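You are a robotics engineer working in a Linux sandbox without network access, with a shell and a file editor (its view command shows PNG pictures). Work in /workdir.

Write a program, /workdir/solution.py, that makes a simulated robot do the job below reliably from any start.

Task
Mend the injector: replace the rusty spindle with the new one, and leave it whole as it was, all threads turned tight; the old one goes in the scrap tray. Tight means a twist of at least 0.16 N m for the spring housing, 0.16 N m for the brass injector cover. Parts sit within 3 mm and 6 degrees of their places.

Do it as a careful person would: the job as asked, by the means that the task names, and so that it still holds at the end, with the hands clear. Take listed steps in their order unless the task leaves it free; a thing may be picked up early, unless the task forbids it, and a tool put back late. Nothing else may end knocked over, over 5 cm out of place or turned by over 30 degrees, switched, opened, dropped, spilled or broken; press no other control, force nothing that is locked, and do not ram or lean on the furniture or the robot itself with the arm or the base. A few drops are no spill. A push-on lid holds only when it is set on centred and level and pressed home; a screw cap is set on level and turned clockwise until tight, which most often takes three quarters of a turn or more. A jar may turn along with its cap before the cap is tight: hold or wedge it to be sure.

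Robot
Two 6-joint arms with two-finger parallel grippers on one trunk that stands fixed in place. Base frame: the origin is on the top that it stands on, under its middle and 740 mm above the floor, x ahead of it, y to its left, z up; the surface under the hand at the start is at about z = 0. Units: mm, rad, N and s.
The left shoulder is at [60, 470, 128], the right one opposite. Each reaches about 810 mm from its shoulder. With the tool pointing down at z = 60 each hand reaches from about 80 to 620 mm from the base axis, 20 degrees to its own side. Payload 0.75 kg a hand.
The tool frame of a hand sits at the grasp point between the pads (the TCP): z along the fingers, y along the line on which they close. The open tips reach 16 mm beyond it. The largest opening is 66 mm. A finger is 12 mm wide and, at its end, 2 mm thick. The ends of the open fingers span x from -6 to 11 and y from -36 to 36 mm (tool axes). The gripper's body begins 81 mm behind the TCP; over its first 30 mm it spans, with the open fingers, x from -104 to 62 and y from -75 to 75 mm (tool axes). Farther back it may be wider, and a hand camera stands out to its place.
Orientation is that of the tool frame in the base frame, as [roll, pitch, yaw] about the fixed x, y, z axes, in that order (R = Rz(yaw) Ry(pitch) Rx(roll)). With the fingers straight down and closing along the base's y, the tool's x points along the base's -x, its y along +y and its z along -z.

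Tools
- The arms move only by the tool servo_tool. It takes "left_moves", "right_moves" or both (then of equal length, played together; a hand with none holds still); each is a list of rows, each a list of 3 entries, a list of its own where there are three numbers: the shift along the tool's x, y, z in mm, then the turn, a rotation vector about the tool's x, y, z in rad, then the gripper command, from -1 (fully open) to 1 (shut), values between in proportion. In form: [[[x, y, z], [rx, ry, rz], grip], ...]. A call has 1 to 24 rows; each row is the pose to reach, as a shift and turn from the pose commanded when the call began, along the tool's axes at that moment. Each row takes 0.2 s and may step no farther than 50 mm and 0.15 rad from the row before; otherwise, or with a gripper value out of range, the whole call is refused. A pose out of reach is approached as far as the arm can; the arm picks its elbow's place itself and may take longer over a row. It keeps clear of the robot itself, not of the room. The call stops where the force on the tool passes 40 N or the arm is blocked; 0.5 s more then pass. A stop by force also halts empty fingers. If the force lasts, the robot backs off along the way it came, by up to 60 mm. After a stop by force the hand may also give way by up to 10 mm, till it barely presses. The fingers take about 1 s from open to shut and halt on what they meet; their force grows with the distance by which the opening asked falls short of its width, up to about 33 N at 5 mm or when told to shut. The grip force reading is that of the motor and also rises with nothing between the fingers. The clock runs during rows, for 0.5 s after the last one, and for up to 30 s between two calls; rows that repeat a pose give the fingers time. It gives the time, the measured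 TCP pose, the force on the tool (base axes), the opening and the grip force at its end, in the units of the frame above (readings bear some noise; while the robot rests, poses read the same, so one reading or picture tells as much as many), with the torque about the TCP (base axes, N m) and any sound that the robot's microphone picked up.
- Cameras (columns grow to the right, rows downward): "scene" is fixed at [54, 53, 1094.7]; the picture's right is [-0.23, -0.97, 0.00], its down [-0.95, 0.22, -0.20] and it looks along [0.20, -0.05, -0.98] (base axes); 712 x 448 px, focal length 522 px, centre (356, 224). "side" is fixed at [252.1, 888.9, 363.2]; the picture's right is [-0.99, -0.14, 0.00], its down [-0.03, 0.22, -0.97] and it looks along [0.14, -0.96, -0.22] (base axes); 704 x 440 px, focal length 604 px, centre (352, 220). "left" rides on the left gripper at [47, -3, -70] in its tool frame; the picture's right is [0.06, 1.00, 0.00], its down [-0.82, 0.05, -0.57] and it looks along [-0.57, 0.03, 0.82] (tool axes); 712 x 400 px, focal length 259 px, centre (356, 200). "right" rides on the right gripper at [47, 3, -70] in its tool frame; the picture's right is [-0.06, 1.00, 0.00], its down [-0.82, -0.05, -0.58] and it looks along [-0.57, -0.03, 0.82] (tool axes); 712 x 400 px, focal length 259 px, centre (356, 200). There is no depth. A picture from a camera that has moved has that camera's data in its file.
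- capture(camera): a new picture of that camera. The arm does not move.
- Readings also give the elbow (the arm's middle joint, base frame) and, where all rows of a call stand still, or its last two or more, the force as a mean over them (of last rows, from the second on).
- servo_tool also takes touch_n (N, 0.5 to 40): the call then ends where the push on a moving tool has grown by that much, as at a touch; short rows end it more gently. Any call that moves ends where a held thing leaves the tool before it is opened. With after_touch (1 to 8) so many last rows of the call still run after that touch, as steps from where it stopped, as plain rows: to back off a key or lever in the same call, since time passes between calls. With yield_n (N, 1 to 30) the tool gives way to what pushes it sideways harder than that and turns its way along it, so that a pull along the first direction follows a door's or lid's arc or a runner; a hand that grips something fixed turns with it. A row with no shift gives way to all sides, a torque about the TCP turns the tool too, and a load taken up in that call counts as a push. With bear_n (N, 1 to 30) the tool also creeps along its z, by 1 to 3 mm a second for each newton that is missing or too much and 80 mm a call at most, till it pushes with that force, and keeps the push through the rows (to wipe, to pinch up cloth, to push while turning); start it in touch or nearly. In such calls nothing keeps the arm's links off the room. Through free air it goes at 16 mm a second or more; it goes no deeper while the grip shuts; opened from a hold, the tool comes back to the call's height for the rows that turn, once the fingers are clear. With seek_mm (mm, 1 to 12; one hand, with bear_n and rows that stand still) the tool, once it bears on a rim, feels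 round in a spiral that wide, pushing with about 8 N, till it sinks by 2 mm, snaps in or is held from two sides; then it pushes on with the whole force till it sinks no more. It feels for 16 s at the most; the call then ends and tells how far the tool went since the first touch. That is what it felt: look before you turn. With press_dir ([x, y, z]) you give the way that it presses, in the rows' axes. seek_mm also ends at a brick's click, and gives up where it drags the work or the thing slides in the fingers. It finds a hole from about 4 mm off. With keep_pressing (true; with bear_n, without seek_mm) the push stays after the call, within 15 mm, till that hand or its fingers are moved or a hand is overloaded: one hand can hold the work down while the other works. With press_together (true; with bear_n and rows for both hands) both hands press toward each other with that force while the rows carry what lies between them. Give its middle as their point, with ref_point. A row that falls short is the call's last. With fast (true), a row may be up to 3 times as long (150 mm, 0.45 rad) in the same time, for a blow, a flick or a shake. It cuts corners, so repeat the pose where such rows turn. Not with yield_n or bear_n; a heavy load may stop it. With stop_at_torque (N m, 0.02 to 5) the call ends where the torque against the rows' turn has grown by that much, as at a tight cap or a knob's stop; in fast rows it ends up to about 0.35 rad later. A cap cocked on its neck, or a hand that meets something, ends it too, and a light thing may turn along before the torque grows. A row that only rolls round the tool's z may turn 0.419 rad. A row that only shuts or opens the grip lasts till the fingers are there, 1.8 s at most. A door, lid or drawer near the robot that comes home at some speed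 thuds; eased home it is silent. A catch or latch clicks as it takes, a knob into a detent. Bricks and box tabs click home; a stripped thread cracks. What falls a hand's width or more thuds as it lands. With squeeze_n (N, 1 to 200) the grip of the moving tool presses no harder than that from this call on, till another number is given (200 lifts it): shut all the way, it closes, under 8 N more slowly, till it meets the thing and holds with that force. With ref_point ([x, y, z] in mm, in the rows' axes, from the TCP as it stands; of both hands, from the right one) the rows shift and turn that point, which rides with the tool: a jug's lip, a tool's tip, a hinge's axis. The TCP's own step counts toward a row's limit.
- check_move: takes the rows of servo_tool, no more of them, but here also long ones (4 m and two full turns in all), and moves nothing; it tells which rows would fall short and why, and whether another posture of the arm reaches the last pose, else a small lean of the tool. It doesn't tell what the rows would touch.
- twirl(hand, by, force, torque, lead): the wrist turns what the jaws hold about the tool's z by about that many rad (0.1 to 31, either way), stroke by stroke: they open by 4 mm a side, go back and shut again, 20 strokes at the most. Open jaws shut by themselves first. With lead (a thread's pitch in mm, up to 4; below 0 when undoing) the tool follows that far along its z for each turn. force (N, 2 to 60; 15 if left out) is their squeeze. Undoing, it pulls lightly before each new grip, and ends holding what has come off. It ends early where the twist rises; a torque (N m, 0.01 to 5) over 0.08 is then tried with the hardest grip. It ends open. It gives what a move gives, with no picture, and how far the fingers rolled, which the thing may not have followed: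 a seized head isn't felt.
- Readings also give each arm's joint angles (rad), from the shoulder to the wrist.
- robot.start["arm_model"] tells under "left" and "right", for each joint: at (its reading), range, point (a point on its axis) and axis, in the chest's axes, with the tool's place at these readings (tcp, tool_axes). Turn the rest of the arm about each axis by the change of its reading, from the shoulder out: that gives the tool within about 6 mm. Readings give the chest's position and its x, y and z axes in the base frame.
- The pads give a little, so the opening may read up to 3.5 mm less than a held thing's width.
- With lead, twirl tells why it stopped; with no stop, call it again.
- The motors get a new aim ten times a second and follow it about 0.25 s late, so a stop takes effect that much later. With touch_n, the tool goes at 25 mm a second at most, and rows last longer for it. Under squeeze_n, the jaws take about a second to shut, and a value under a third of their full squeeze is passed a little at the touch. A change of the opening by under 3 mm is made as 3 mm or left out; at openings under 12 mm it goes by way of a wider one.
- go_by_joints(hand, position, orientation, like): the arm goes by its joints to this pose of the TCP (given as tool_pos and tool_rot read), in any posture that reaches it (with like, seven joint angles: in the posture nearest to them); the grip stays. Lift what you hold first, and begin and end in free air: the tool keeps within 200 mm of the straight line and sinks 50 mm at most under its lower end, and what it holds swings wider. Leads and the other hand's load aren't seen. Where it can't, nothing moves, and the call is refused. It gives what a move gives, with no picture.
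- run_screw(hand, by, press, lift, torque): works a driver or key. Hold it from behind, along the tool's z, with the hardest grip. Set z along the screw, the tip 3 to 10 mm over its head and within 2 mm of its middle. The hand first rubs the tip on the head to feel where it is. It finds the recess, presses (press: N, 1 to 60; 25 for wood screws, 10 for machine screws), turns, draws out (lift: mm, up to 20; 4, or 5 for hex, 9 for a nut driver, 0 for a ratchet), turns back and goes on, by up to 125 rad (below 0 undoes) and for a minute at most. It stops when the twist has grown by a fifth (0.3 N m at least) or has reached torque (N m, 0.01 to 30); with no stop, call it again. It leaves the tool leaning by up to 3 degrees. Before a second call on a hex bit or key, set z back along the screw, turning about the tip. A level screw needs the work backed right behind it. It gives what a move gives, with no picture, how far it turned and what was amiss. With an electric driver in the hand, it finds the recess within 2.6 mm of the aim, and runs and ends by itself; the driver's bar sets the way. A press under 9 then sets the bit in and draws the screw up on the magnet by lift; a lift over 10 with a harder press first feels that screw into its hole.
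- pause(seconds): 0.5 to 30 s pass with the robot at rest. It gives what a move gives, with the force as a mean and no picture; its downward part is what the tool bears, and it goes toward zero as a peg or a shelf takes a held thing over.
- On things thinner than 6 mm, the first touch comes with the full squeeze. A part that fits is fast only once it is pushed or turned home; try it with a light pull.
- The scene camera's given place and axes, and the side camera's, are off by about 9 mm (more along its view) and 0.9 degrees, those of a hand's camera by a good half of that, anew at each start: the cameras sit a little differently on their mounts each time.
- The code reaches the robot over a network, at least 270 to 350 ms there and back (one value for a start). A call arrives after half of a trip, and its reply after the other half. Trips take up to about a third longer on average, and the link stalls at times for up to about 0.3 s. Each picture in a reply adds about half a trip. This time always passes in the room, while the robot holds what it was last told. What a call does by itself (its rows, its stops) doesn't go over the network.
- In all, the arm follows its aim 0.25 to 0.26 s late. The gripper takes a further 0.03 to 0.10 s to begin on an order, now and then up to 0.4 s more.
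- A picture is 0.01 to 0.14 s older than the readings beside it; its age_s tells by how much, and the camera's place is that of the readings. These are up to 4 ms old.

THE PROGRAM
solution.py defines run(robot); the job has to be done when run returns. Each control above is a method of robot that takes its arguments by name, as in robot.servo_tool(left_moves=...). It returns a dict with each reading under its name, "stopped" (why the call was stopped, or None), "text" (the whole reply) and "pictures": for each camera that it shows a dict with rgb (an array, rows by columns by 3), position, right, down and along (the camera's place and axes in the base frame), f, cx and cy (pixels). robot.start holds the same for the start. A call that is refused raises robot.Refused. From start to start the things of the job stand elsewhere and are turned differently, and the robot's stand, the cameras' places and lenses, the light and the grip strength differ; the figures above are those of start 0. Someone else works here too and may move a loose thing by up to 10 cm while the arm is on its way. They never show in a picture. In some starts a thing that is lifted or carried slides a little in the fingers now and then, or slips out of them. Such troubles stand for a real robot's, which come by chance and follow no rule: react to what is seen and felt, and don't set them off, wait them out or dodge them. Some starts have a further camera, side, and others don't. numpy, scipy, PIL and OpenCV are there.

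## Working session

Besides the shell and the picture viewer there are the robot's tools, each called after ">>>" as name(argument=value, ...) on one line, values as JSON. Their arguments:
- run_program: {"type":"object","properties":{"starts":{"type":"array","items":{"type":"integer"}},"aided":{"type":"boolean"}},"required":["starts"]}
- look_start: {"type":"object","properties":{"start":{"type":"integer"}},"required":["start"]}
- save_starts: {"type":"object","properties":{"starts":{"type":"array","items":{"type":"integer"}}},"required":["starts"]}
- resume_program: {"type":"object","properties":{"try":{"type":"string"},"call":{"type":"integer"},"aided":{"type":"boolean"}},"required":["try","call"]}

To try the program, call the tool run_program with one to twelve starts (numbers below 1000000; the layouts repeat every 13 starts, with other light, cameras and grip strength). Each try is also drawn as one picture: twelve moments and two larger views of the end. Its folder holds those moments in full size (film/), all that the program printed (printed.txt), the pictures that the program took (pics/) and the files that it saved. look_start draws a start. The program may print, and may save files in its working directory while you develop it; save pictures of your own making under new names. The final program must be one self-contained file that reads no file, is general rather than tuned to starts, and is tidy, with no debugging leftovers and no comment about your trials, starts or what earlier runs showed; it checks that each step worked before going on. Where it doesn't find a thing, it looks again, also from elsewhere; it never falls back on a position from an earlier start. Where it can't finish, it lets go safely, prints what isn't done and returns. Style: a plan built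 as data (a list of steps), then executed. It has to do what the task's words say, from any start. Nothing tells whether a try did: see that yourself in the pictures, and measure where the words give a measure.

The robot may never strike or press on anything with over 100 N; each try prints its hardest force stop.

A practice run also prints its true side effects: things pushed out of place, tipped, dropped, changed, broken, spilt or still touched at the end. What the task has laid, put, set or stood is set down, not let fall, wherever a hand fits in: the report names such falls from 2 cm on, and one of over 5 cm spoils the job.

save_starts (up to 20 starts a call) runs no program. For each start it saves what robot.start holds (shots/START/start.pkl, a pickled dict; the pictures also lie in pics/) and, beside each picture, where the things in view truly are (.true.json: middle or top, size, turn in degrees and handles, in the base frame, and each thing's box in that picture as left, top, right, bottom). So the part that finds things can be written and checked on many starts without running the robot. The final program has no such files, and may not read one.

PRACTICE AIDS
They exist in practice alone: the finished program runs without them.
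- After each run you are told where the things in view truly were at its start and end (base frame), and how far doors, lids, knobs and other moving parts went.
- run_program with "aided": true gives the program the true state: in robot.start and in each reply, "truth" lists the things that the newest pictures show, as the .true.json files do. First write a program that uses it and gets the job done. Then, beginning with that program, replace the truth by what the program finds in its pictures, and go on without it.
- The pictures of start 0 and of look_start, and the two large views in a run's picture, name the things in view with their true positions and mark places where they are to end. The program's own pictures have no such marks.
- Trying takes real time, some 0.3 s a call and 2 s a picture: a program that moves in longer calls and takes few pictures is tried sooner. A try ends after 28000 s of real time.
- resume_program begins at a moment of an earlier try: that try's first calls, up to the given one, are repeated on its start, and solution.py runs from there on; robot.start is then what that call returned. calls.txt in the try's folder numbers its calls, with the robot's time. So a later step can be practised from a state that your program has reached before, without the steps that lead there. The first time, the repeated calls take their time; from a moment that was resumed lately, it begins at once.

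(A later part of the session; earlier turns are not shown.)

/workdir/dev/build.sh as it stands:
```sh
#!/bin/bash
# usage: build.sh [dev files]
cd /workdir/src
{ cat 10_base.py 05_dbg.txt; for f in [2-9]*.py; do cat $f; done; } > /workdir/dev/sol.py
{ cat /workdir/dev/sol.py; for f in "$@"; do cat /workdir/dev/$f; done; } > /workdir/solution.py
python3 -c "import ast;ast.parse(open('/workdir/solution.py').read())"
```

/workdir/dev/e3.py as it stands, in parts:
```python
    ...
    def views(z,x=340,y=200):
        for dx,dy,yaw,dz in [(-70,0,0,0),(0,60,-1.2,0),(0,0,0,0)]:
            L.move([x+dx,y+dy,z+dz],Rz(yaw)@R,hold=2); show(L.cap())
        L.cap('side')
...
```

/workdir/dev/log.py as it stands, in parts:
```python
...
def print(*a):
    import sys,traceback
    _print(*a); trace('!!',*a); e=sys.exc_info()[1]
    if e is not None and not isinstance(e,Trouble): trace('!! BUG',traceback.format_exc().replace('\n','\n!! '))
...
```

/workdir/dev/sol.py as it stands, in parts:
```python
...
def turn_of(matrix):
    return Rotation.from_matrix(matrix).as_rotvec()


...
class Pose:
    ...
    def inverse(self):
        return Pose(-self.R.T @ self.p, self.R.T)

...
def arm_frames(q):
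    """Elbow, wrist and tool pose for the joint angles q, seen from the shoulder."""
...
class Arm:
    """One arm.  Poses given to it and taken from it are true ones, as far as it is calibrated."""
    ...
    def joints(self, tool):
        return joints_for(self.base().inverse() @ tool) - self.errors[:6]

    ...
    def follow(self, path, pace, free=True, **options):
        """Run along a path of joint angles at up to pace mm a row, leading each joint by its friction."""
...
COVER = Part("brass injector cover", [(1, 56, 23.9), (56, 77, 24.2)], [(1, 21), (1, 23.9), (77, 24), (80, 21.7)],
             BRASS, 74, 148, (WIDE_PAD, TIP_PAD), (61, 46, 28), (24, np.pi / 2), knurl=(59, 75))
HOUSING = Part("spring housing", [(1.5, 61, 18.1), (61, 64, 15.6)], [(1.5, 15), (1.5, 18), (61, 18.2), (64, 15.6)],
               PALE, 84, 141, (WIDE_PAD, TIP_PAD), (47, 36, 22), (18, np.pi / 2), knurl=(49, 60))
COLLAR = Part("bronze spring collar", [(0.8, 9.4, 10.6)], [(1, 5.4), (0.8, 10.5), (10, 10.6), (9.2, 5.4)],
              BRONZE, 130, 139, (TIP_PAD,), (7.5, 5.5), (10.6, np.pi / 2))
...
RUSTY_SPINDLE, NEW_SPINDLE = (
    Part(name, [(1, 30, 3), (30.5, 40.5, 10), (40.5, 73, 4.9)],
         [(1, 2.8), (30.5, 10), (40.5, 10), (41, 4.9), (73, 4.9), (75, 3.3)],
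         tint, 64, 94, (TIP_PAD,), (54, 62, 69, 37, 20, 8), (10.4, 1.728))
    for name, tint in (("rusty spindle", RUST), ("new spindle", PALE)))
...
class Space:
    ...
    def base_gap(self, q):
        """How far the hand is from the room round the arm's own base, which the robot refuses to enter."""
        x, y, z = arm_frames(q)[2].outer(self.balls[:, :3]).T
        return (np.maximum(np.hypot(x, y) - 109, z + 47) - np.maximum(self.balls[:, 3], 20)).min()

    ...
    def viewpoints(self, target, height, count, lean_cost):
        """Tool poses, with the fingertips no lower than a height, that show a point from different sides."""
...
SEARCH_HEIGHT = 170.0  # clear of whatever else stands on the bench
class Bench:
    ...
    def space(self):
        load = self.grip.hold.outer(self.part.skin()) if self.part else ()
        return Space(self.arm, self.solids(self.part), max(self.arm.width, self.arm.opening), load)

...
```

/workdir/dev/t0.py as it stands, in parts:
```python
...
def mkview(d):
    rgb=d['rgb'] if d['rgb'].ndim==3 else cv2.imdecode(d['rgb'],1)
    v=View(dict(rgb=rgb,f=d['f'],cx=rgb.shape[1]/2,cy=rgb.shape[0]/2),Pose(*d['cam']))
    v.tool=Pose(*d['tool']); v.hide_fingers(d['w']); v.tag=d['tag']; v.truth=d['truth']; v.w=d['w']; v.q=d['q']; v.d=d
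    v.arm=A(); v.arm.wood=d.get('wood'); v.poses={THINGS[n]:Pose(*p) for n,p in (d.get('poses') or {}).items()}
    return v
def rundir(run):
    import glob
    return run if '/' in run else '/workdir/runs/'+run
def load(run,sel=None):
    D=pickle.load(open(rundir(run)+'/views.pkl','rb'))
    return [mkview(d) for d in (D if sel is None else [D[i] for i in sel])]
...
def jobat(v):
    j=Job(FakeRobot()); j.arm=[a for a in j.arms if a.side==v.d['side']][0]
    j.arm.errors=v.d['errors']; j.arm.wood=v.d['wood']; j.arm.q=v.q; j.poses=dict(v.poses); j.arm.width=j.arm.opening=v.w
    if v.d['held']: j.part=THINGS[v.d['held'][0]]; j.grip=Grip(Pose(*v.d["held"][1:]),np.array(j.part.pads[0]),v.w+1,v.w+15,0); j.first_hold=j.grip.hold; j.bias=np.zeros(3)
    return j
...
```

>>> run_program(starts=[130,131,132,135,136,139], aided=true)

```text
start 130: the program ran to its end; ended at 3235 s after 1377 calls; force stops 0; side effects: none; picture: runs/042_start130/film.png
truly, at the start (base frame, mm): new spindle middle [286.0, 129.0, 38.0], turned 158.0 degrees; brass injector cover middle [340.0, 200.0, 114.0], turned -90.0 degrees; scrap tray top [430.0, -20.0, 4.0], turned -90.0 degrees; steel wear strip middle [163.0, 680.0, 6.0], turned -102.0 degrees
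truly, at the end (base frame, mm): new spindle middle [211.0, 203.0, 10.0], turned -139.0 degrees; blue pressure spring middle [384.0, 439.0, 13.0], turned -69.0 degrees; bronze spring collar middle [212.0, 509.0, 10.0], turned 159.0 degrees; spring housing middle [360.0, 340.0, 32.0], turned 85.0 degrees; brass injector cover middle [469.0, 230.0, 40.0], turned -178.0 degrees; rusty spindle middle [432.0, -16.0, 14.0], turned -28.0 degrees; scrap tray top [430.0, -20.0, 4.0], turned -90.0 degrees; steel wear strip middle [163.0, 680.0, 6.0], turned -102.0 degrees

start 131: the program ran to its end; ended at 2498 s after 1073 calls; force stops 3, the hardest at 58 N; side effects: none; picture: runs/042_start131/film.png
truly, at the start (base frame, mm): new spindle middle [268.0, 126.0, 38.0], turned -62.0 degrees; brass injector cover middle [240.0, 200.0, 114.0], turned -90.0 degrees; scrap tray top [330.0, -20.0, 4.0], turned -90.0 degrees; leaflet middle [450.0, 304.0, 133.0], turned -76.0 degrees; steel wear strip middle [63.0, 680.0, 6.0], turned -102.0 degrees; carton middle [626.0, 730.0, 23.0], turned -85.0 degrees; wax tin middle [627.0, -411.0, 23.0], turned -83.0 degrees
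truly, at the end (base frame, mm): new spindle middle [339.0, 135.0, 10.0], turned 178.0 degrees; blue pressure spring middle [284.0, 370.0, 13.0], turned -92.0 degrees; bronze spring collar middle [125.0, 259.0, 6.0], turned -136.0 degrees; spring housing middle [190.0, 498.0, 18.0], turned -18.0 degrees; brass injector cover middle [204.0, 338.0, 40.0], turned 88.0 degrees; rusty spindle middle [334.0, -17.0, 14.0], turned -153.0 degrees; scrap tray top [330.0, -20.0, 4.0], turned -90.0 degrees; leaflet middle [452.0, 300.0, 133.0], turned -76.0 degrees

start 132: the program ran to its end; ended at 2565 s after 1076 calls; force stops 0; side effects: none; picture: runs/042_start132/film.png
truly, at the start (base frame, mm): new spindle middle [109.0, 123.0, 38.0], turned 124.0 degrees; brass injector cover middle [140.0, 200.0, 114.0], turned -90.0 degrees; scrap tray top [230.0, -20.0, 4.0], turned -90.0 degrees; leaflet middle [436.0, 284.0, 133.0], turned -82.0 degrees; wax tin middle [527.0, -411.0, 23.0], turned -83.0 degrees; carton middle [540.0, -290.0, 45.0], turned -90.0 degrees
truly, at the end (base frame, mm): new spindle middle [237.0, 217.0, 10.0], turned -93.0 degrees; blue pressure spring middle [300.0, 208.0, 13.0], turned -61.0 degrees; bronze spring collar middle [241.0, 369.0, 6.0], turned -16.0 degrees; spring housing middle [267.0, 129.0, 32.0], turned 149.0 degrees; brass injector cover middle [261.0, 289.0, 40.0], turned 40.0 degrees; rusty spindle middle [240.0, -22.0, 14.0], turned 148.0 degrees; scrap tray top [230.0, -20.0, 4.0], turned -90.0 degrees; wax tin middle [527.0, -411.0, 23.0], turned -83.0 degrees; leaflet middle [436.0, 284.0, 133.0], turned -82.0 degrees; carton middle [540.0, -290.0, 45.0], turned -90.0 degrees

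start 135: the program ran to its end; ended at 3126 s after 1319 calls; force stops 0; side effects: none; picture: runs/042_start135/film.png
truly, at the start (base frame, mm): new spindle middle [173.0, 71.0, 38.0], turned -168.0 degrees; brass injector cover middle [240.0, 200.0, 114.0], turned -90.0 degrees; scrap tray top [330.0, -20.0, 4.0], turned -90.0 degrees; leaflet middle [478.0, 310.0, 133.0], turned -77.0 degrees; spindle block middle [144.0, 61.0, 15.0], turned -68.0 degrees; wax tin middle [627.0, -411.0, 23.0], turned -83.0 degrees
truly, at the end (base frame, mm): new spindle middle [348.0, 185.0, 10.0], turned -34.0 degrees; blue pressure spring middle [326.0, 292.0, 13.0], turned -75.0 degrees; bronze spring collar middle [352.0, 112.0, 6.0], turned -28.0 degrees; spring housing middle [72.0, 329.0, 18.0], turned -57.0 degrees; brass injector cover middle [232.0, 79.0, 40.0], turned -70.0 degrees; rusty spindle middle [333.0, -18.0, 14.0], turned -53.0 degrees; scrap tray top [330.0, -20.0, 4.0], turned -90.0 degrees; leaflet middle [478.0, 310.0, 133.0], turned -77.0 degrees; wax tin middle [627.0, -411.0, 23.0], turned -83.0 degrees

start 136: the program ran to its end; ended at 2737 s after 1162 calls; force stops 0; side effects: none; picture: runs/042_start136/film.png
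truly, at the start (base frame, mm): new spindle middle [96.0, -139.0, 10.0], turned 114.0 degrees; brass injector cover middle [240.0, 200.0, 114.0], turned -90.0 degrees; scrap tray top [315.0, 52.0, 4.0], turned 72.0 degrees; leaflet middle [552.0, 183.0, 133.0], turned -85.0 degrees
truly, at the end (base frame, mm): new spindle middle [240.0, 481.0, 10.0], turned -125.0 degrees; blue pressure spring middle [267.0, 351.0, 13.0], turned -31.0 degrees; bronze spring collar middle [202.0, 69.0, 6.0], turned -14.0 degrees; spring housing middle [346.0, 284.0, 32.0], turned -78.0 degrees; brass injector cover middle [371.0, 191.0, 40.0], turned -138.0 degrees; rusty spindle middle [319.0, 57.0, 14.0], turned -70.0 degrees; scrap tray top [315.0, 52.0, 4.0], turned 72.0 degrees

start 139: the program ran to its end; ended at 2435 s after 1036 calls; force stops 1, the hardest at 51 N; side effects: none; picture: runs/042_start139/film.png
truly, at the start (base frame, mm): new spindle middle [134.0, 45.0, 38.0], turned -152.0 degrees; brass injector cover middle [240.0, 200.0, 114.0], turned -90.0 degrees; scrap tray top [330.0, -20.0, 4.0], turned -90.0 degrees; leaflet middle [454.0, 294.0, 133.0], turned -79.0 degrees; wax tin middle [627.0, -411.0, 23.0], turned -83.0 degrees
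truly, at the end (base frame, mm): new spindle middle [208.0, 61.0, 10.0], turned 87.0 degrees; blue pressure spring middle [329.0, 239.0, 13.0], turned 30.0 degrees; bronze spring collar middle [301.0, 316.0, 6.0], turned -45.0 degrees; spring housing middle [227.0, 351.0, 32.0], turned -108.0 degrees; brass injector cover middle [329.0, 190.0, 40.0], turned 108.0 degrees; rusty spindle middle [324.0, -19.0, 14.0], turned -137.0 degrees; scrap tray top [330.0, -20.0, 4.0], turned -90.0 degrees; leaflet middle [454.0, 294.0, 133.0], turned -79.0 degrees; wax tin middle [627.0, -411.0, 23.0], turned -83.0 degrees
```

```bash
cd /workdir; for s in 130 131 132 135 136 139; do echo "#### $s"; grep -a "^!!\|^nudge\|~reply\|^end" runs/042_start$s/log.txt | grep -v "torque grew" | cut -c1-210; done
```

```text
#### 130
!! wedged brass injector cover base [156.74 359.41  22.86] [0.75 0.67 0.01] True 5.66
nudge brass injector cover left 8.83 [156.74 359.41  22.86] [0.75 0.67 0.01] [100.02  50.4    0.  ] [-1.2  -0.04  2.49 -0.12  1.15 -0.11]
!! recovered brass injector cover
   ~reply 1136.80 stopped in row 6 (left hand): the force on the tool changed by as much as was asked; the commanded pose now lies on the row's line, as far along as the tool got ["stopped in row 6 (left hand):
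   ~reply 1140.00 stopped in row 10 (left hand): the force on the tool changed by as much as was asked; the commanded pose now lies on the row's line, as far along as the tool got ["stopped in row 10 (left hand
!! wedged blue pressure spring leaflet [554.22 170.53   9.4 ] [0.22 0.97 0.  ] False 0.91
!! recovered blue pressure spring
!! Trouble in the step 'wedge 2 spring housing': the spring housing is no longer there
!! Trouble in the step 'wedge 2 spring housing': the spring housing is no longer there
!! wedged spring housing base [210.48 426.55  17.36] [-0.47 -0.88  0.04] False 16.40
!! recovered spring housing
   ~reply 2111.20 stopped in row 7 (left hand): the force on the tool changed by as much as was asked; the commanded pose now lies on the row's line, as far along as the tool got ["stopped in row 7 (left hand):
!! wedged new spindle base [163.5  379.47  10.38] [ 0.04 -0.99 -0.15] False -5.97
   ~reply 2361.40 stopped in row 7 (left hand): the force on the tool changed by as much as was asked; the commanded pose now lies on the row's line, as far along as the tool got ["stopped in row 7 (left hand):
!! recovered new spindle
!! Trouble in the step 'wedge 4 bronze spring collar': the left arm fell short
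!! Trouble in the step 'wedge 4 bronze spring collar': the left arm fell short
!! Trouble in the step 'wedge 4 bronze spring collar': the left arm fell short
!! Trouble in the step 'wedge 4 bronze spring collar': the left arm fell short
!! Trouble in the step 'wedge 4 bronze spring collar': the left arm fell short
!! Trouble in the step 'wedge 4 bronze spring collar': the left arm fell short
!! Trouble in the step 'cycle 4 bronze spring collar': the left arm fell short
!! Trouble in the step 'cycle 4 bronze spring collar': the left arm fell short
!! Trouble in the step 'cycle 4 bronze spring collar': the left arm fell short
!! Trouble in the step 'cycle 4 bronze spring collar': the left arm fell short
!! Trouble in the step 'cycle 4 bronze spring collar': the left arm fell short
!! Trouble in the step 'cycle 4 bronze spring collar': the left arm fell short
!! Trouble in the step 'wedge 5 brass injector cover': the brass injector cover is not where it was
!! wedged brass injector cover leaflet [609.63 398.9   23.06] [-0.25 -0.97  0.01] False 1.04
!! recovered brass injector cover
!! wedged new spindle leaflet [576.8  287.02   9.77] [-0.86 -0.49 -0.13] False -2.60
!! recovered new spindle
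!! Not done: wedge 4 bronze spring collar; cycle 4 bronze spring collar
end 3235.20 1771.62 cpu 389.58 MB 354
#### 131
   ~reply 236.10 stopped in row 7 (left hand): the force on the tool changed by as much as was asked; the commanded pose now lies on the row's line, as far along as the tool got ["stopped in row 7 (left hand): 
!! wedged brass injector cover base [178.2  372.49  23.76] [0.5  0.87 0.04] False 7.28
!! Trouble in the step 'cycle 0 brass injector cover': the fingers cannot get round the brass injector cover
nudge brass injector cover left 12.81 [177.94 372.35  23.51] [0.49 0.87 0.04] [78.51 79.88  0.  ] [-1.28 -0.01  2.46  0.25  1.16 -2.91]
   ~reply 1207.80 stopped in row 7 (left hand): the force on the tool changed by as much as was asked; the commanded pose now lies on the row's line, as far along as the tool got ["stopped in row 7 (left hand):
!! recovered brass injector cover
!! no wedge place blue pressure spring leaflet
!! recovered blue pressure spring
!! Trouble in the step 'wedge 2 spring housing': the left arm fell short
!! Trouble in the step 'wedge 2 spring housing': the left arm fell short
!! Trouble in the step 'wedge 2 spring housing': the left arm fell short
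!! Trouble in the step 'wedge 2 spring housing': the left arm fell short
!! Trouble in the step 'wedge 2 spring housing': the left arm fell short
!! Trouble in the step 'wedge 2 spring housing': the left arm fell short
!! Trouble in the step 'cycle 2 spring housing': the left arm fell short
!! Trouble in the step 'cycle 2 spring housing': the left arm fell short
!! Trouble in the step 'cycle 2 spring housing': the left arm fell short
!! Trouble in the step 'cycle 2 spring housing': the left arm fell short
!! Trouble in the step 'cycle 2 spring housing': the left arm fell short
!! Trouble in the step 'cycle 2 spring housing': the left arm fell short
!! Trouble in the step 'wedge 3 new spindle': the left arm fell short
   ~reply 1617.40 stopped in row 20 (left hand): the force on the tool changed by as much as was asked; the commanded pose now lies on the row's line, as far along as the tool got ["stopped in row 20 (left hand
!! wedged new spindle base [213.64 512.12   9.64] [-0.37  0.92 -0.15] False 33.09
!! recovered new spindle
!! no wedge place bronze spring collar base
   ~reply 1886.70 stopped in row 7 (left hand): the force on the tool changed by as much as was asked; the commanded pose now lies on the row's line, as far along as the tool got ["stopped in row 7 (left hand):
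!! recovered bronze spring collar
   ~reply 1979.90 stopped in row 3 (left hand): the force on the tool passed its limit at 56 N (the readings are from after the stop); the commanded pose is now the measured one ['stops so far: 1, the hardest a
!! Trouble in the step 'wedge 5 brass injector cover': the left arm was stopped: stopped in row 3 (left hand): the force on the tool passed its limit at 56 N (the readings are from after the stop); the commande
   ~reply 2044.90 stopped in row 8 (left hand): the force on the tool changed by as much as was asked; the commanded pose now lies on the row's line, as far along as the tool got ['stops so far: 1, the hardest 
   ~reply 2060.80 stopped in row 3 (left hand): the force on the tool passed its limit at 48 N (the readings are from after the stop); the commanded pose is now the measured one ['stops so far: 2, the hardest a
!! Trouble in the step 'wedge 5 brass injector cover': the left arm was stopped: stopped in row 3 (left hand): the force on the tool passed its limit at 48 N (the readings are from after the stop); the commande
   ~reply 2145.80 stopped in row 3 (left hand): the force on the tool passed its limit at 58 N (the readings are from after the stop); the commanded pose is now the measured one ['stops so far: 3, the hardest a
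!! Trouble in the step 'wedge 5 brass injector cover': the left arm was stopped: stopped in row 3 (left hand): the force on the tool passed its limit at 58 N (the readings are from after the stop); the commande
!! no wedge place brass injector cover leaflet
!! recovered brass injector cover
!! wedged new spindle leaflet [368.95 127.29  10.36] [-0.3  -0.94 -0.15] False -1.60
!! recovered new spindle
!! Not done: wedge 2 spring housing; cycle 2 spring housing
end 2497.80 1406.89 cpu 276.28 MB 340
#### 132
!! wedged brass injector cover base [207.69 491.14  22.61] [ 0.51 -0.86 -0.01] True -1.19
nudge brass injector cover left 11.30 [207.69 491.14  22.61] [ 0.51 -0.86 -0.01] [  29.71 -107.99    0.  ] [ 0.76 -0.01  2.46 -0.18  1.16 -0.2 ]
!! recovered brass injector cover
!! no wedge place blue pressure spring leaflet
!! recovered blue pressure spring
!! wedged spring housing base [198.94 501.11  17.09] [ 0.61 -0.8  -0.02] True -1.98
nudge spring housing left 8.47 [198.94 501.11  17.09] [ 0.61 -0.8  -0.02] [  42.45 -103.64    0.  ] [ 0.79 -0.04  2.5  -0.17  1.15 -0.18]
!! recovered spring housing
!! wedged new spindle base [193.23 521.64  10.03] [ 0.69  0.7  -0.16] False -6.47
!! Trouble in the step 'cycle 3 new spindle': the new spindle is not where it was
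!! recovered new spindle
!! Trouble in the step 'wedge 4 bronze spring collar': there is no way to take the bronze spring collar
!! no wedge place bronze spring collar base
!! recovered bronze spring collar
   ~reply 2134.70 stopped in row 11 (left hand): the force on the tool changed by as much as was asked; the commanded pose now lies on the row's line, as far along as the tool got ["stopped in row 11 (left hand
!! wedged brass injector cover leaflet [299.27 297.5   23.18] [-0.43  0.9   0.01] False 13.78
!! recovered brass injector cover
!! wedged new spindle leaflet [297.34 444.48  10.22] [-0.63 -0.76 -0.15] False -1.07
!! recovered new spindle
!! The injector is mended.
end 2565.30 1410.94 cpu 256.61 MB 364
#### 135
   ~reply 708.60 stopped in row 8 (left hand): the force on the tool changed by as much as was asked; the commanded pose now lies on the row's line, as far along as the tool got ["stopped in row 8 (left hand): 
!! wedged brass injector cover base [205.54 360.29  24.27] [-0.51 -0.86  0.02] False 36.27
!! recovered brass injector cover
!! no wedge place blue pressure spring leaflet
!! recovered blue pressure spring
   ~reply 1045.90 stopped in row 8 (left hand): the force on the tool changed by as much as was asked; the commanded pose now lies on the row's line, as far along as the tool got ["stopped in row 8 (left hand):
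!! wedged spring housing base [174.51 383.81  19.37] [-0.69 -0.72  0.02] True 7.65
nudge spring housing left 23.14 [174.51 383.81  19.37] [-0.69 -0.72  0.02] [-36.81 -67.63   0.  ] [-0.36 -0.03  2.49  0.18  1.17  0.19]
   ~reply 1293.20 stopped in row 7 (left hand): the held thing left the tool; the commanded pose is now the measured one ['stopped in row 7 (left hand): the held thing left the tool; the commanded pose is now t
!! Trouble in the step 'cycle 2 spring housing': the left arm was stopped: stopped in row 7 (left hand): the held thing left the tool; the commanded pose is now the measured one
nudge spring housing left 26.02 [136.28 339.36  18.97] [-0.72 -0.69  0.04] [-67.63 -36.82   0.  ] [-1.   -0.06  2.52  0.37  1.13 -2.67]
!! Trouble in the step 'cycle 2 spring housing': the spring housing is out of reach
!! Trouble in the step 'cycle 2 spring housing': the spring housing is out of reach
!! Trouble in the step 'cycle 2 spring housing': the spring housing is out of reach
!! Trouble in the step 'cycle 2 spring housing': the spring housing is out of reach
!! Trouble in the step 'cycle 2 spring housing': the spring housing is out of reach
   ~reply 1757.80 stopped in row 8 (left hand): the force on the tool changed by as much as was asked; the commanded pose now lies on the row's line, as far along as the tool got ["stopped in row 8 (left hand):
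!! wedged new spindle base [186.96 415.47  11.06] [ 0.43 -0.89 -0.14] False -4.90
   ~reply 1891.80 stopped in row 15 (left hand): the held thing left the tool; the commanded pose is now the measured one ['stopped in row 15 (left hand): the held thing left the tool; the commanded pose is now
!! Trouble in the step 'cycle 3 new spindle': the left arm was stopped: stopped in row 15 (left hand): the held thing left the tool; the commanded pose is now the measured one
   ~reply 2077.70 stopped in row 7 (left hand): the force on the tool changed by as much as was asked; the commanded pose now lies on the row's line, as far along as the tool got ["stopped in row 7 (left hand):
!! recovered new spindle
   ~reply 2152.30 stopped in row 7 (left hand): the force on the tool changed by as much as was asked; the commanded pose now lies on the row's line, as far along as the tool got ["stopped in row 7 (left hand):
   ~reply 2191.10 stopped in row 11 (left hand): the force on the tool changed by as much as was asked; the commanded pose now lies on the row's line, as far along as the tool got ["stopped in row 11 (left hand
!! wedged bronze spring collar base [240.51 512.51  11.92] [-0.22  0.97  0.01] False 58.69
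!! recovered bronze spring collar
!! Trouble in the step 'wedge 5 brass injector cover': the brass injector cover is not where it was
!! Trouble in the step 'wedge 5 brass injector cover': the brass injector cover is no longer there
   ~reply 2695.90 stopped in row 8 (left hand): the force on the tool changed by as much as was asked; the commanded pose now lies on the row's line, as far along as the tool got ["stopped in row 8 (left hand):
   ~reply 2714.30 stopped in row 4 (left hand): the force on the tool changed by as much as was asked; the commanded pose now lies on the row's line, as far along as the tool got ["stopped in row 4 (left hand):
!! wedged brass injector cover leaflet [286.18 430.04  24.83] [ 0.25 -0.97 -0.01] False 19.01
!! recovered brass injector cover
!! wedged new spindle leaflet [349.79 341.93  11.45] [-0.5  -0.85 -0.16] False 1.05
!! recovered new spindle
!! Not done: cycle 2 spring housing
end 3125.90 1764.58 cpu 386.76 MB 358
#### 136
!! Trouble in the step 'lay the new spindle ready': the new spindle is no longer there
!! Trouble in the step 'lay the new spindle ready': the left arm fell short
!! wedged brass injector cover base [195.83 456.12  23.94] [-0.26 -0.97  0.01] True -1.10
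nudge brass injector cover left 16.45 [195.83 456.12  23.94] [-0.26 -0.97  0.01] [   0.26 -112.      0.  ] [ 0.22 -0.04  2.49  0.13  1.13  0.11]
!! recovered brass injector cover
!! no wedge place blue pressure spring leaflet
   ~reply 1362.90 stopped in row 7 (left hand): the force on the tool changed by as much as was asked; the commanded pose now lies on the row's line, as far along as the tool got ["stopped in row 7 (left hand):
!! recovered blue pressure spring
!! Trouble in the step 'wedge 2 spring housing': the spring housing is no longer there
   ~reply 1536.60 stopped in row 8 (left hand): the force on the tool changed by as much as was asked; the commanded pose now lies on the row's line, as far along as the tool got ["stopped in row 8 (left hand):
!! wedged spring housing base [163.73 352.31  17.13] [ 0.01 -1.   -0.02] False 6.22
   ~reply 1756.90 stopped in row 8 (left hand): the force on the tool changed by as much as was asked; the commanded pose now lies on the row's line, as far along as the tool got ["stopped in row 8 (left hand):
!! recovered spring housing
!! Trouble in the step 'wedge 3 new spindle': the left arm fell short
!! Trouble in the step 'wedge 3 new spindle': the left arm fell short
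!! Trouble in the step 'wedge 3 new spindle': the left arm fell short
!! Trouble in the step 'wedge 3 new spindle': the left arm fell short
!! Trouble in the step 'wedge 3 new spindle': the left arm fell short
!! Trouble in the step 'wedge 3 new spindle': the left arm fell short
!! Trouble in the step 'cycle 3 new spindle': the left arm fell short
!! Trouble in the step 'cycle 3 new spindle': the left arm fell short
!! Trouble in the step 'cycle 3 new spindle': the left arm fell short
!! Trouble in the step 'cycle 3 new spindle': the left arm fell short
!! Trouble in the step 'cycle 3 new spindle': the left arm fell short
!! Trouble in the step 'cycle 3 new spindle': the left arm fell short
!! wedged bronze spring collar base [216.68 457.55   9.8 ] [-0.86 -0.51 -0.01] False 28.02
!! Trouble in the step 'cycle 4 bronze spring collar': the bronze spring collar is not where it was
!! recovered bronze spring collar
!! wedged brass injector cover leaflet [423.99 184.07  23.33] [-0.14 -0.99 -0.01] False 3.05
!! recovered brass injector cover
!! Trouble in the step 'wedge 6 new spindle': the left arm fell short
!! Trouble in the step 'wedge 6 new spindle': the left arm fell short
!! Trouble in the step 'wedge 6 new spindle': the left arm fell short
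!! Trouble in the step 'wedge 6 new spindle': the left arm fell short
!! Trouble in the step 'wedge 6 new spindle': the left arm fell short
!! Trouble in the step 'wedge 6 new spindle': the left arm fell short
!! Trouble in the step 'cycle 6 new spindle': the left arm fell short
!! Trouble in the step 'cycle 6 new spindle': the left arm fell short
!! Trouble in the step 'cycle 6 new spindle': the left arm fell short
!! Trouble in the step 'cycle 6 new spindle': the left arm fell short
!! Trouble in the step 'cycle 6 new spindle': the left arm fell short
!! Trouble in the step 'cycle 6 new spindle': the left arm fell short
!! Not done: wedge 3 new spindle; cycle 3 new spindle; wedge 6 new spindle; cycle 6 new spindle
end 2737.00 1505.42 cpu 306.05 MB 389
#### 139
!! Trouble in the step 'wedge 0 brass injector cover': the left arm fell short
!! Trouble in the step 'wedge 0 brass injector cover': the left arm fell short
!! Trouble in the step 'wedge 0 brass injector cover': the left arm fell short
!! no wedge place brass injector cover base
!! recovered brass injector cover
!! no wedge place blue pressure spring leaflet
!! recovered blue pressure spring
!! wedged spring housing base [198.18 499.76  18.25] [-0.27  0.96  0.02] True 6.72
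nudge spring housing left 17.70 [198.18 499.76  18.25] [-0.27  0.96  0.02] [  30.59 -107.74    0.  ] [ 0.77 -0.04  2.49 -0.14  1.16 -0.23]
   ~reply 1314.70 stopped in row 8 (left hand): the force on the tool changed by as much as was asked; the commanded pose now lies on the row's line, as far along as the tool got ["stopped in row 8 (left hand):
   ~reply 1449.50 stopped in row 8 (left hand): the force on the tool changed by as much as was asked; the commanded pose now lies on the row's line, as far along as the tool got ["stopped in row 8 (left hand):
!! recovered spring housing
   ~reply 1513.80 stopped in row 8 (left hand): the force on the tool changed by as much as was asked; the commanded pose now lies on the row's line, as far along as the tool got ["stopped in row 8 (left hand):
!! wedged new spindle base [195.77 487.56  10.24] [ 0.7  -0.7  -0.16] False -0.82
!! Trouble in the step 'cycle 3 new spindle': the hand has no room to place the new spindle
!! recovered new spindle
!! no wedge place bronze spring collar base
!! recovered bronze spring collar
   ~reply 1847.30 stopped in row 3 (left hand): the force on the tool passed its limit at 51 N (the readings are from after the stop); the commanded pose is now the measured one ['stops so far: 1, the hardest a
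!! Trouble in the step 'wedge 5 brass injector cover': the left arm was stopped: stopped in row 3 (left hand): the force on the tool passed its limit at 51 N (the readings are from after the stop); the commande
   ~reply 1934.20 stopped in row 6 (left hand): the force on the tool changed by as much as was asked; the commanded pose now lies on the row's line, as far along as the tool got ['stops so far: 1, the hardest 
!! wedged brass injector cover leaflet [262.81 458.97  23.22] [ 0.2  -0.98  0.  ] False 43.05
!! recovered brass injector cover
!! wedged new spindle leaflet [308.05 443.59  10.38] [-0.66 -0.74 -0.14] False -0.35
   ~reply 2305.00 stopped in row 7 (left hand): the held thing left the tool; the commanded pose is now the measured one ['heard: thud', 'stops so far: 1, the hardest at 51 N', 'stopped in row 7 (left hand): th
!! Trouble in the step 'cycle 6 new spindle': the left arm was stopped: stopped in row 7 (left hand): the held thing left the tool; the commanded pose is now the measured one
!! recovered new spindle
!! The injector is mended.
end 2434.70 1401.23 cpu 285.97 MB 344
```

```bash
cd /workdir; for s in 130 131 136 139; do echo "#### $s"; grep -a -n -B7 -m2 "fell short" runs/042_start$s/log.txt | cut -c1-220; done; head -c 1500 runs/042_start130/calls.txt
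```

```text
#### 130
913-   [view 279]
914-measure bronze spring collar [ 8.03 -0.93 14.77] [ 0.27 -9.91 -0.17] [0.73, 0.64, 0.73, 0.61, 0.73, 0.68] 107
915-down bronze spring collar [3.   1.07 1.42] | true [-77. 305.  10.] tilt 90
916-   [view 280]
917-refit bronze spring collar [266.29 513.93  10.6 ] [1.62 0.84 0.  ] 0.62 159
918-   ~moved 2470.20 bronze spring collar [263.0, 506.0, 10.0] -> [212.0, 509.0, 10.0] 90 tool [216.23 496.66  17.81]
919-   [view 281]
920:!! Trouble in the step 'wedge 4 bronze spring collar': the left arm fell short
921-== wedge 4 bronze spring collar 1 2488.20
922-   [view 282]
923:!! Trouble in the step 'wedge 4 bronze spring collar': the left arm fell short
#### 131
517-measure spring housing [-25.64  -0.52  43.08] [ 0.71 -3.56  0.41] [0.79, 0.79, 0.78, 0.79, 0.79, 0.79] 74
518-down spring housing [ 0.98  0.45 -0.68] | true [ 17. 317.  18.] tilt 90
519-   [view 155]
520-refit spring housing [270.26 474.19  18.  ] [-0.52 -0.67  0.  ] 0.92 13
521-   ~moved 1384.40 spring housing [256.0, 516.0, 18.0] -> [198.0, 501.0, 18.0] 90 tool [225.19 509.33  18.35]
522-   [view 156]
523-   [view 157]
524:!! Trouble in the step 'wedge 2 spring housing': the left arm fell short
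525-== wedge 2 spring housing 1 1408.40
526-   [view 158]
527:!! Trouble in the step 'wedge 2 spring housing': the left arm fell short
#### 136
51-   [view 25]
52-refit new spindle [  74.79 -108.16   15.79] [ 5.53  1.68 -0.03] 0.15 222
53-!! Trouble in the step 'lay the new spindle ready': the new spindle is no longer there
54-== lay the new spindle ready 1 149.80
55-   [view 26]
56-   [view 27]
57-   [view 28]
58:!! Trouble in the step 'lay the new spindle ready': the left arm fell short
--
672-   [view 220]
673-measure new spindle [50.81 -0.25 35.68] [-0.42 -6.51  0.93] [0.72, 0.64, 0.72, 0.6, 0.65, 0.66] 242
674-down new spindle [0.98 0.37 0.57] | true [ 22. 318.  10.] tilt 98
675-   [view 221]
676-refit new spindle [243.2  547.92  16.27] [0.7  1.24 0.  ] 0.63 329
677-   ~moved 1851.70 new spindle [262.0, 518.0, 10.0] -> [234.0, 485.0, 10.0] 99 tool [222.23 503.96  19.09]
678-   [view 222]
679:!! Trouble in the step 'wedge 3 new spindle': the left arm fell short
#### 139
264-   [view 83]
265-refit brass injector cover [266.06 534.22  23.87] [ 1.67 -0.01 -0.13] 0.81 90
266-   ~moved 694.40 brass injector cover [260.0, 493.0, 24.0] -> [251.0, 493.0, 24.0] 90 tool [305.38 509.16  16.91]
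267-   ~moved 698.80 brass injector cover [251.0, 493.0, 24.0] -> [207.0, 479.0, 24.0] 90 tool [243.53 502.65  18.02]
268-   [view 84]
269-   [view 85]
270-   [view 86]
271:!! Trouble in the step 'wedge 0 brass injector cover': the left arm fell short
272-== wedge 0 brass injector cover 1 726.20
273:!! Trouble in the step 'wedge 0 brass injector cover': the left arm fell short
1 1.2 s servo_tool
2 3.0 s servo_tool
3 3.3 s capture
4 5.8 s servo_tool
5 6.2 s capture
6 8.8 s servo_tool
7 9.2 s capture
8 12.4 s servo_tool
9 12.7 s capture
10 15.6 s servo_tool
11 15.9 s capture
12 20.1 s servo_tool
13 20.5 s capture
14 23.0 s servo_tool
15 23.4 s capture
16 26.8 s servo_tool
17 27.2 s capture
18 30.4 s servo_tool
19 30.8 s capture
20 34.6 s servo_tool
21 34.9 s capture
22 37.4 s servo_tool
23 37.8 s capture
24 51.0 s servo_tool
25 51.5 s capture
26 55.0 s servo_tool
27 55.3 s capture
28 59.2 s servo_tool
29 59.5 s capture
30 63.2 s servo_tool
31 63.6 s capture
32 66.5 s servo_tool
33 66.8 s capture
34 70.3 s servo_tool
35 70.7 s capture
36 74.1 s servo_tool
37 74.4 s capture
38 78.5 s servo_tool
39 82.1 s servo_tool
40 82.5 s capture
41 86.3 s servo_tool
42 86.6 s capture
43 90.0 s servo_tool
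44 90.3 s capture
45 106.4 s servo_tool
46 106.7 s capture
47 110.8 s servo_tool
48 111.2 s capture
49 115.6 s servo_tool
50 119.5 s servo_tool
51 119.8 s capture
52 123.1 s servo_tool
53 123.5 s capture
54 127.5 s servo_tool
55 131.0 s servo_tool
56 131.3 s capture
57 136.4 s servo_tool
58 136.8 s capture
59 141.9 s servo_tool
60 143.2 s servo_tool
61 145.0 s servo_tool
62 145.3 s capture
63 146.8 s servo_tool
64 148.1 s servo_tool
65 149.4 s servo_tool
66 151.6 s servo_tool
67 152.1 s capture
68 153.6 s servo_tool
69 154.8 s servo_tool
70 156.2 s servo_tool
71 157.4 s servo_tool
72 158.7 s servo_tool
73 160.8 s servo_tool
74 162.4 s servo_tool
75 165.5 s servo_to
```

```bash
cd /workdir/dev; cat probe3.py | head -60; cat t0.py; cat > t42.py <<'EOF'
from t0 import *
cv2.setNumThreads(1)
for run,i,part in (('042_start130',282,COLLAR),('042_start131',158,HOUSING),('042_start136',222,NEW_SPINDLE),('042_start139',86,COVER),('042_start136',28,NEW_SPINDLE)):
    D=pickle.load(open(rundir(run)+'/views.pkl','rb'))
    print(run,i)
    for k in range(i-2,i+4): print('   view',k,D[k]['side'],D[k]['q'],D[k]['tool'][0],D[k]['clock'])
    v=mkview(D[i]); j=jobat(v)
    c=np.array(D[i]['truth'][part.name]['centre'])*[1,1,0]
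    for t in j.space().viewpoints(c,SEARCH_HEIGHT,4,100): print('  vp',j.arm.joints(t),t.p,j.space().base_gap(j.arm.joints(t)))
EOF
python3 t42.py
```

```text
def run(robot):
    import re
    arm=Arm(robot,'left'); rng=np.random.default_rng(int(abs(arm.q[0])*1e5)); out=[]
    origin=arm_frames(arm.q)[2].inverse()
    while len(out)<2500:
        r=rng.uniform(70,230); a=rng.uniform(-1.2,0.6); z=rng.uniform(10,90) if rng.random()<0.8 else rng.uniform(90,220)
        R=about_z(rng.uniform(0,6.28))@about_y(rng.uniform(0,1.4)*(rng.random()<0.9))@DOWN@about_z(rng.uniform(0,6.28))
        tool=Pose(np.r_[arm.shoulder[:2]+r*heading(a)[:2],z],R)
        q=arm.joints(tool)
        if not within_limits(q) or abs(q[5])>2.3: continue
        far=tool.moved(heading(a)*130); q1=arm.joints(far)
        if not within_limits(q1) or abs(q1-q).max()>1.2: continue
        path=np.vstack([np.linspace(arm.q,q1,5)[1:],[arm.joints(tool.moved(heading(a)*d)) for d in np.linspace(114,0,20)]])
        poses=[origin@arm_frames(p)[2] for p in path]
        g=float(rng.choice([-1,0.5]))
        rows=[[p.p.tolist(),turn_of(p.R).tolist(),g] for p in poses]
        try: t=robot.check_move(left_moves=rows)['text']
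        except Exception as e: t='REFUSED %s'%e
        out.append((path,t,g))
    _pickle.dump(out,open('probe.pkl','wb'))
import sys,pickle,time,numpy as np,cv2
sys.path.insert(0,'/workdir/dev')
from sol import *
import sol
class A: pass
THINGS={t.name:t for t in (STAND,TRAY,BLOCK,LEAFLET,COVER,HOUSING,COLLAR,SPRING,RUSTY_SPINDLE,NEW_SPINDLE)}
def mkview(d):
    rgb=d['rgb'] if d['rgb'].ndim==3 else cv2.imdecode(d['rgb'],1)
    v=View(dict(rgb=rgb,f=d['f'],cx=rgb.shape[1]/2,cy=rgb.shape[0]/2),Pose(*d['cam']))
    v.tool=Pose(*d['tool']); v.hide_fingers(d['w']); v.tag=d['tag']; v.truth=d['truth']; v.w=d['w']; v.q=d['q']; v.d=d
    v.arm=A(); v.arm.wood=d.get('wood'); v.poses={THINGS[n]:Pose(*p) for n,p in (d.get('poses') or {}).items()}
    return v
def rundir(run):
    import glob
    return run if '/' in run else '/workdir/runs/'+run
def load(run,sel=None):
    D=pickle.load(open(rundir(run)+'/views.pkl','rb'))
    return [mkview(d) for d in (D if sel is None else [D[i] for i in sel])]
class FakeRobot:
    def __init__(s): s.start=pickle.load(open('/workdir/shots/0/start.pkl','rb'))
def jobat(v):
    j=Job(FakeRobot()); j.arm=[a for a in j.arms if a.side==v.d['side']][0]
    j.arm.errors=v.d['errors']; j.arm.wood=v.d['wood']; j.arm.q=v.q; j.poses=dict(v.poses); j.arm.width=j.arm.opening=v.w
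    if v.d['held']: j.part=THINGS[v.d['held'][0]]; j.grip=Grip(Pose(*v.d["held"][1:]),np.array(j.part.pads[0]),v.w+1,v.w+15,0); j.first_hold=j.grip.hold; j.bias=np.zeros(3)
    return j
NOTHING=Solids([drum(1,-900,-890)])
def crop(view,items,centre,half=60,sc=4,flip=True):
    c=np.round(view.project(np.array(centre,float))).astype(int)
    M=np.array([[sc,0,-(c[0]-half)*sc],[0,sc,-(c[1]-half)*sc]],float)
    im=cv2.warpAffine(view.rgb[...,::-1].copy(),M,(int(2*half*sc),int(2*half*sc)),flags=cv2.INTER_CUBIC)
    for k,(s,p) in enumerate(items):
        _,px,_=traced(getattr(s,'shape',s),p,view,NOTHING)
        for u in px@M[:,:2].T+M[:,2]: cv2.circle(im,(int(round(u[0])),int(round(u[1]))),1,[(0,255,0),(255,0,255),(255,255,0),(0,0,255)][k%4],-1)
    return im[::-1,::-1].copy() if flip else im
def whole(view,overlay=True):
    im=view.rgb[...,::-1].copy()
    P=dict(view.poses)
    if view.d.get('held'): P[THINGS[view.d['held'][0]]]=view.tool@Pose(*view.d['held'][1:])
    if overlay:
        for t,p in P.items():
            S=Solids([drum(1,-900,-890)]+[pp.outer(c) for tt,pp in P.items() if tt is not t for c in tt.pieces])
            for u in traced(t.shape,p,view,S)[1][::2]: im[int(round(u[1])),int(round(u[0]))]=(0,255,0)
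    return im[::-1,::-1].copy()
def sheet(ims,cols,out='/workdir/m0.png'):
    ims=list(ims)
    while len(ims)%cols: ims.append(np.zeros_like(ims[0]))
    cv2.imwrite(out,np.vstack([np.hstack(ims[i:i+cols]) for i in range(0,len(ims),cols)]))
def label(im,t):
    cv2.putText(im,str(t),(4,14),0,0.45,(0,255,255),1); return im
042_start130 282
   view 280 left [-0.53 -0.19  2.43  0.66  1.46  0.71] [266.72 496.34 113.6 ] 2451.8
   view 281 left [ 0.52 -0.17  1.98 -0.16  1.79  2.87] [257.28 556.22 184.16] 2484.9
   view 282 left [ 0.52 -0.18  1.99 -0.15  1.78  2.86] [256.37 557.47 183.85] 2492.4
   view 283 left [ 0.52 -0.18  1.99 -0.15  1.78  2.86] [258.13 557.51 183.19] 2499.8
   view 284 left [ 0.52 -0.18  1.98 -0.15  1.77  2.87] [257.7  559.34 184.19] 2507.4
   view 285 left [ 0.52 -0.18  1.98 -0.15  1.77  2.87] [257.91 559.26 183.09] 2514.9
  vp [-0.02 -0.1   1.9   0.07  1.79 -2.91] [298.04 485.94 184.41] 89.04568049107587
  vp [-0.92  0.25  1.66  0.3   2.08 -2.73] [270.69 289.97 179.95] 113.31863559462971
  vp [ 0.25 -0.68  2.3  -0.04  1.54 -0.02] [212. 509. 186.] 66.32660445001434
  vp [ 0.81 -0.21  2.02 -0.25  1.75  2.64] [235.06 595.04 184.41] 66.59478575851554
042_start131 158
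   view 156 left [-0.97  0.27  1.65  0.41  2.11 -2.76] [254.46 277.53 177.9 ] 1397.0
   view 157 left [ 0.15 -0.77  2.33  0.11  1.59 -0.08] [193.43 490.76 188.14] 1402.7
   view 158 left [ 0.53 -0.18  1.97 -0.    1.8   2.9 ] [255.69 559.71 186.26] 1413.1
   view 159 left [ 0.53 -0.18  1.98  0.    1.8   2.91] [253.72 560.72 185.48] 1420.6
   view 160 left [ 0.52 -0.17  1.98 -0.    1.79  2.9 ] [256.11 558.95 183.51] 1428.2
   view 161 left [ 0.52 -0.18  1.99 -0.    1.79  2.9 ] [253.03 558.29 184.49] 1435.8
  vp [-0.2  -0.18  1.99  0.25  1.78 -2.8 ] [275.14 456.46 184.41] 68.45885659389381
  vp [-0.96  0.26  1.67  0.42  2.1  -2.74] [256.69 281.97 179.95] 114.61749741055871
  vp [ 0.21 -0.74  2.33  0.11  1.58 -0.02] [198. 501. 186.] 65.3926373494796
  vp [ 0.53 -0.15  1.96 -0.    1.79  2.91] [260.99 563.99 184.41] 74.40472557898255
042_start136 222
   view 220 left [-0.23 -0.18  2.25  0.4   1.43  0.68] [274.37 494.51 115.14] 1818.3
   view 221 left [-0.29 -0.1   2.24  0.46  1.5   0.58] [272.42 493.86 112.53] 1833.0
   view 222 left [ 0.53 -0.17  1.97 -0.08  1.77  2.85] [256.09 561.24 184.85] 1866.6
   view 223 left [ 0.54 -0.19  1.98 -0.08  1.78  2.85] [251.36 560.84 186.3 ] 1874.2
   view 224 left [ 0.53 -0.18  1.98 -0.08  1.76  2.84] [254.58 560.56 182.84] 1881.7
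   view 225 left [ 0.53 -0.17  1.98 -0.08  1.76  2.85] [255.38 561.44 181.94] 1889.2
  vp [-0.91  0.36  1.5   0.38  2.11 -2.73] [292.69 265.97 179.95] 151.82252904337292
  vp [ 0.08 -0.62  2.26  0.03  1.5   0.04] [234. 485. 186.] 67.96418230356389
  vp [ 1.16  0.31  1.57 -0.34  2.08  2.65] [234.   711.76 179.95] 136.47596559886023
  vp [ 0.43 -0.08  1.87 -0.13  1.76  2.75] [296.99 547.99 184.41] 96.48021353273586
042_start139 86
   view 84 left [-0.23 -0.19  1.99  0.11  1.8  -2.88] [270.97 444.31 184.27] 711.3
   view 85 left [-1.22  0.17  1.77  0.3   2.08 -2.8 ] [195.02 260.95 179.03] 715.2
   view 86 left [ 0.11 -0.77  2.33 -0.01  1.61  0.09] [194.13 484.99 187.76] 720.9
   view 87 left [ 1.14  0.18  1.69 -0.27  2.08  2.52] [210.31 688.77 187.01] 733.3
   view 88 left [ 0.12 -0.78  2.34 -0.01  1.6   0.09] [193.67 486.34 186.79] 738.7
   view 89 left [-1.22  0.18  1.77  0.3   2.08 -2.8 ] [194.23 261.   177.41] 744.4
  vp [-0.25 -0.14  1.94  0.11  1.81 -2.9 ] [285.14 434.46 184.41] 73.97201775168429
  vp [-1.19  0.2   1.72  0.32  2.09 -2.77] [208.   252.24 179.95] 98.5482759070351
  vp [ 0.06 -0.72  2.31 -0.01  1.58  0.04] [208. 479. 186.] 68.02001642643123
  vp [ 1.21  0.26  1.64 -0.33  2.12  2.72] [208.   705.76 179.95] 114.35120113202049
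042_start136 28
   view 26 left [-0.86  0.79  0.77 -0.88  1.73  1.63] [283.71 -27.55 177.93] 164.8
   view 27 left [-1.07 -0.19  2.21 -1.04  0.68  1.44] [148.59  78.91 180.58] 168.2
   view 28 left [-1.31  0.41  1.22 -0.31  1.2   0.81] [135.44 -62.76 179.28] 171.2
   view 29 left [-0.86  0.81  0.74 -0.87  1.74  1.62] [286.12 -30.59 176.62] 178.4
   view 30 left [-1.06 -0.17  2.2  -1.05  0.68  1.46] [152.25  76.24 178.1 ] 181.8
   view 31 left [-1.32  0.4   1.22 -0.31  1.2   0.79] [132.17 -62.36 183.73] 184.8
  vp [-1.27  0.59  0.92 -0.38  1.42 -2.08] [148.99 -84.01 184.41] 336.7282952302372
  vp [-1.33  0.43  1.18 -0.31  1.21  0.79] [130.54 -69.86 184.41] 324.0589438660565
  vp [-1.1  -0.18  2.19 -1.02  0.65  1.4 ] [144.69  72.03 179.95] 156.46325589769572
  vp [-0.87  0.8   0.75 -0.87  1.72  1.62] [282.38 -33.62 179.95] 354.2500978240364
```

```bash
cd /workdir; grep -a -A3 " 2484.9 s" runs/042_start130/calls.txt; grep -a -A3 " 720.9 s" runs/042_start139/calls.txt; grep -a -A3 " 171.2 s" runs/042_start136/calls.txt; cat > dev/probe4.py <<'EOF'

def run(robot):
    arm=Arm(robot,'left')
    cases=[([0.52,-0.17,1.98,-0.16,1.79,2.87],[0.25,-0.68,2.3,-0.04,1.54,-0.02]),
           ([0.11,-0.77,2.33,-0.01,1.61,0.09],[1.21,0.26,1.64,-0.33,2.12,2.72]),
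           ([-1.31,0.41,1.22,-0.31,1.2,0.81],[-1.27,0.59,0.92,-0.38,1.42,-2.08])]
    for a,b in cases:
        a=np.array(a); b=np.array(b)
        origin=arm_frames(arm.q)[2].inverse()
        path=np.vstack([np.linspace(arm.q,a,5)[1:],np.linspace(a,b,20)])
        poses=[origin@arm_frames(p)[2] for p in path]
        rows=[[p.p.tolist(),turn_of(p.R).tolist(),-1] for p in poses]
        print(robot.check_move(left_moves=rows)['text'])
    send=Arm.send
    def s2(self,aims,*a,**k):
        r=send(self,aims,*a,**k); print('aim',np.array(aims[-1]),'got',self.q,[l for l in self.reply['text'].split('\n') if not l.startswith(('left','right','chest'))]); return r
    Arm.send=s2
    for a,b in cases[:2]:
        for g in (a,b):
            try: arm.follow(np.linspace(arm.q,g,20),32)
            except Trouble as e: print(e)
EOF
cd dev; ./build.sh probe4.py
```

```text
1044 2484.9 s servo_tool
1045 2485.3 s capture
1046 2488.2 s servo_tool
1047 2489.5 s servo_tool
327 720.9 s servo_tool
328 721.2 s capture
329 726.2 s servo_tool
330 727.4 s servo_tool
71 171.2 s servo_tool
72 171.5 s capture
73 174.0 s servo_tool
74 175.2 s servo_tool
```

>>> run_program(starts=[130], aided=true)

```text
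start 130: the program ran to its end; ended at 22 s after 9 calls; force stops 0; side effects: none; picture: runs/043_start130/film.png
truly, at the start (base frame, mm): new spindle middle [286.0, 129.0, 38.0], turned 158.0 degrees; brass injector cover middle [340.0, 200.0, 114.0], turned -90.0 degrees; scrap tray top [430.0, -20.0, 4.0], turned -90.0 degrees; steel wear strip middle [163.0, 680.0, 6.0], turned -102.0 degrees
truly, at the end (base frame, mm): new spindle middle [286.0, 129.0, 38.0], turned 158.0 degrees; brass injector cover middle [340.0, 200.0, 114.0], turned -90.0 degrees; scrap tray top [430.0, -20.0, 4.0], turned -90.0 degrees; steel wear strip middle [163.0, 680.0, 6.0], turned -102.0 degrees
every row is in reach
left hand would fall short: row 23, 24 (row 23: the arm would meet the robot's body; short by 3.0 mm and 0.017 rad; no clear posture reaches the last pose from here; it does with the tool turned by [0.175, 0.105, -0.157] rad about the base axes)
every row is in reach
aim [ 0.14 -0.24  1.89 -0.09  1.76  1.38] got [ 0.14 -0.25  1.88 -0.09  1.75  1.37] ['clock: 4.5']
aim [ 0.52 -0.17  1.99 -0.16  1.79  2.87] got [ 0.53 -0.17  1.98 -0.17  1.79  2.88] ['clock: 7.7']
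aim [ 0.38 -0.46  2.15 -0.1   1.66  1.37] got [ 0.39 -0.44  2.15 -0.1   1.66  1.39] ['clock: 11.4']
aim [ 0.25 -0.7   2.31 -0.04  1.54 -0.02] got [ 0.25 -0.69  2.3  -0.04  1.54 -0.02] ['clock: 15.1']
aim [ 0.11 -0.79  2.34 -0.01  1.61  0.09] got [ 0.11 -0.78  2.33 -0.01  1.61  0.08] ['clock: 16.9']
aim [ 1.21  0.26  1.63 -0.33  2.12  2.72] got [ 1.14  0.21  1.68 -0.32  2.09  2.57] ['clock: 21.8']
```

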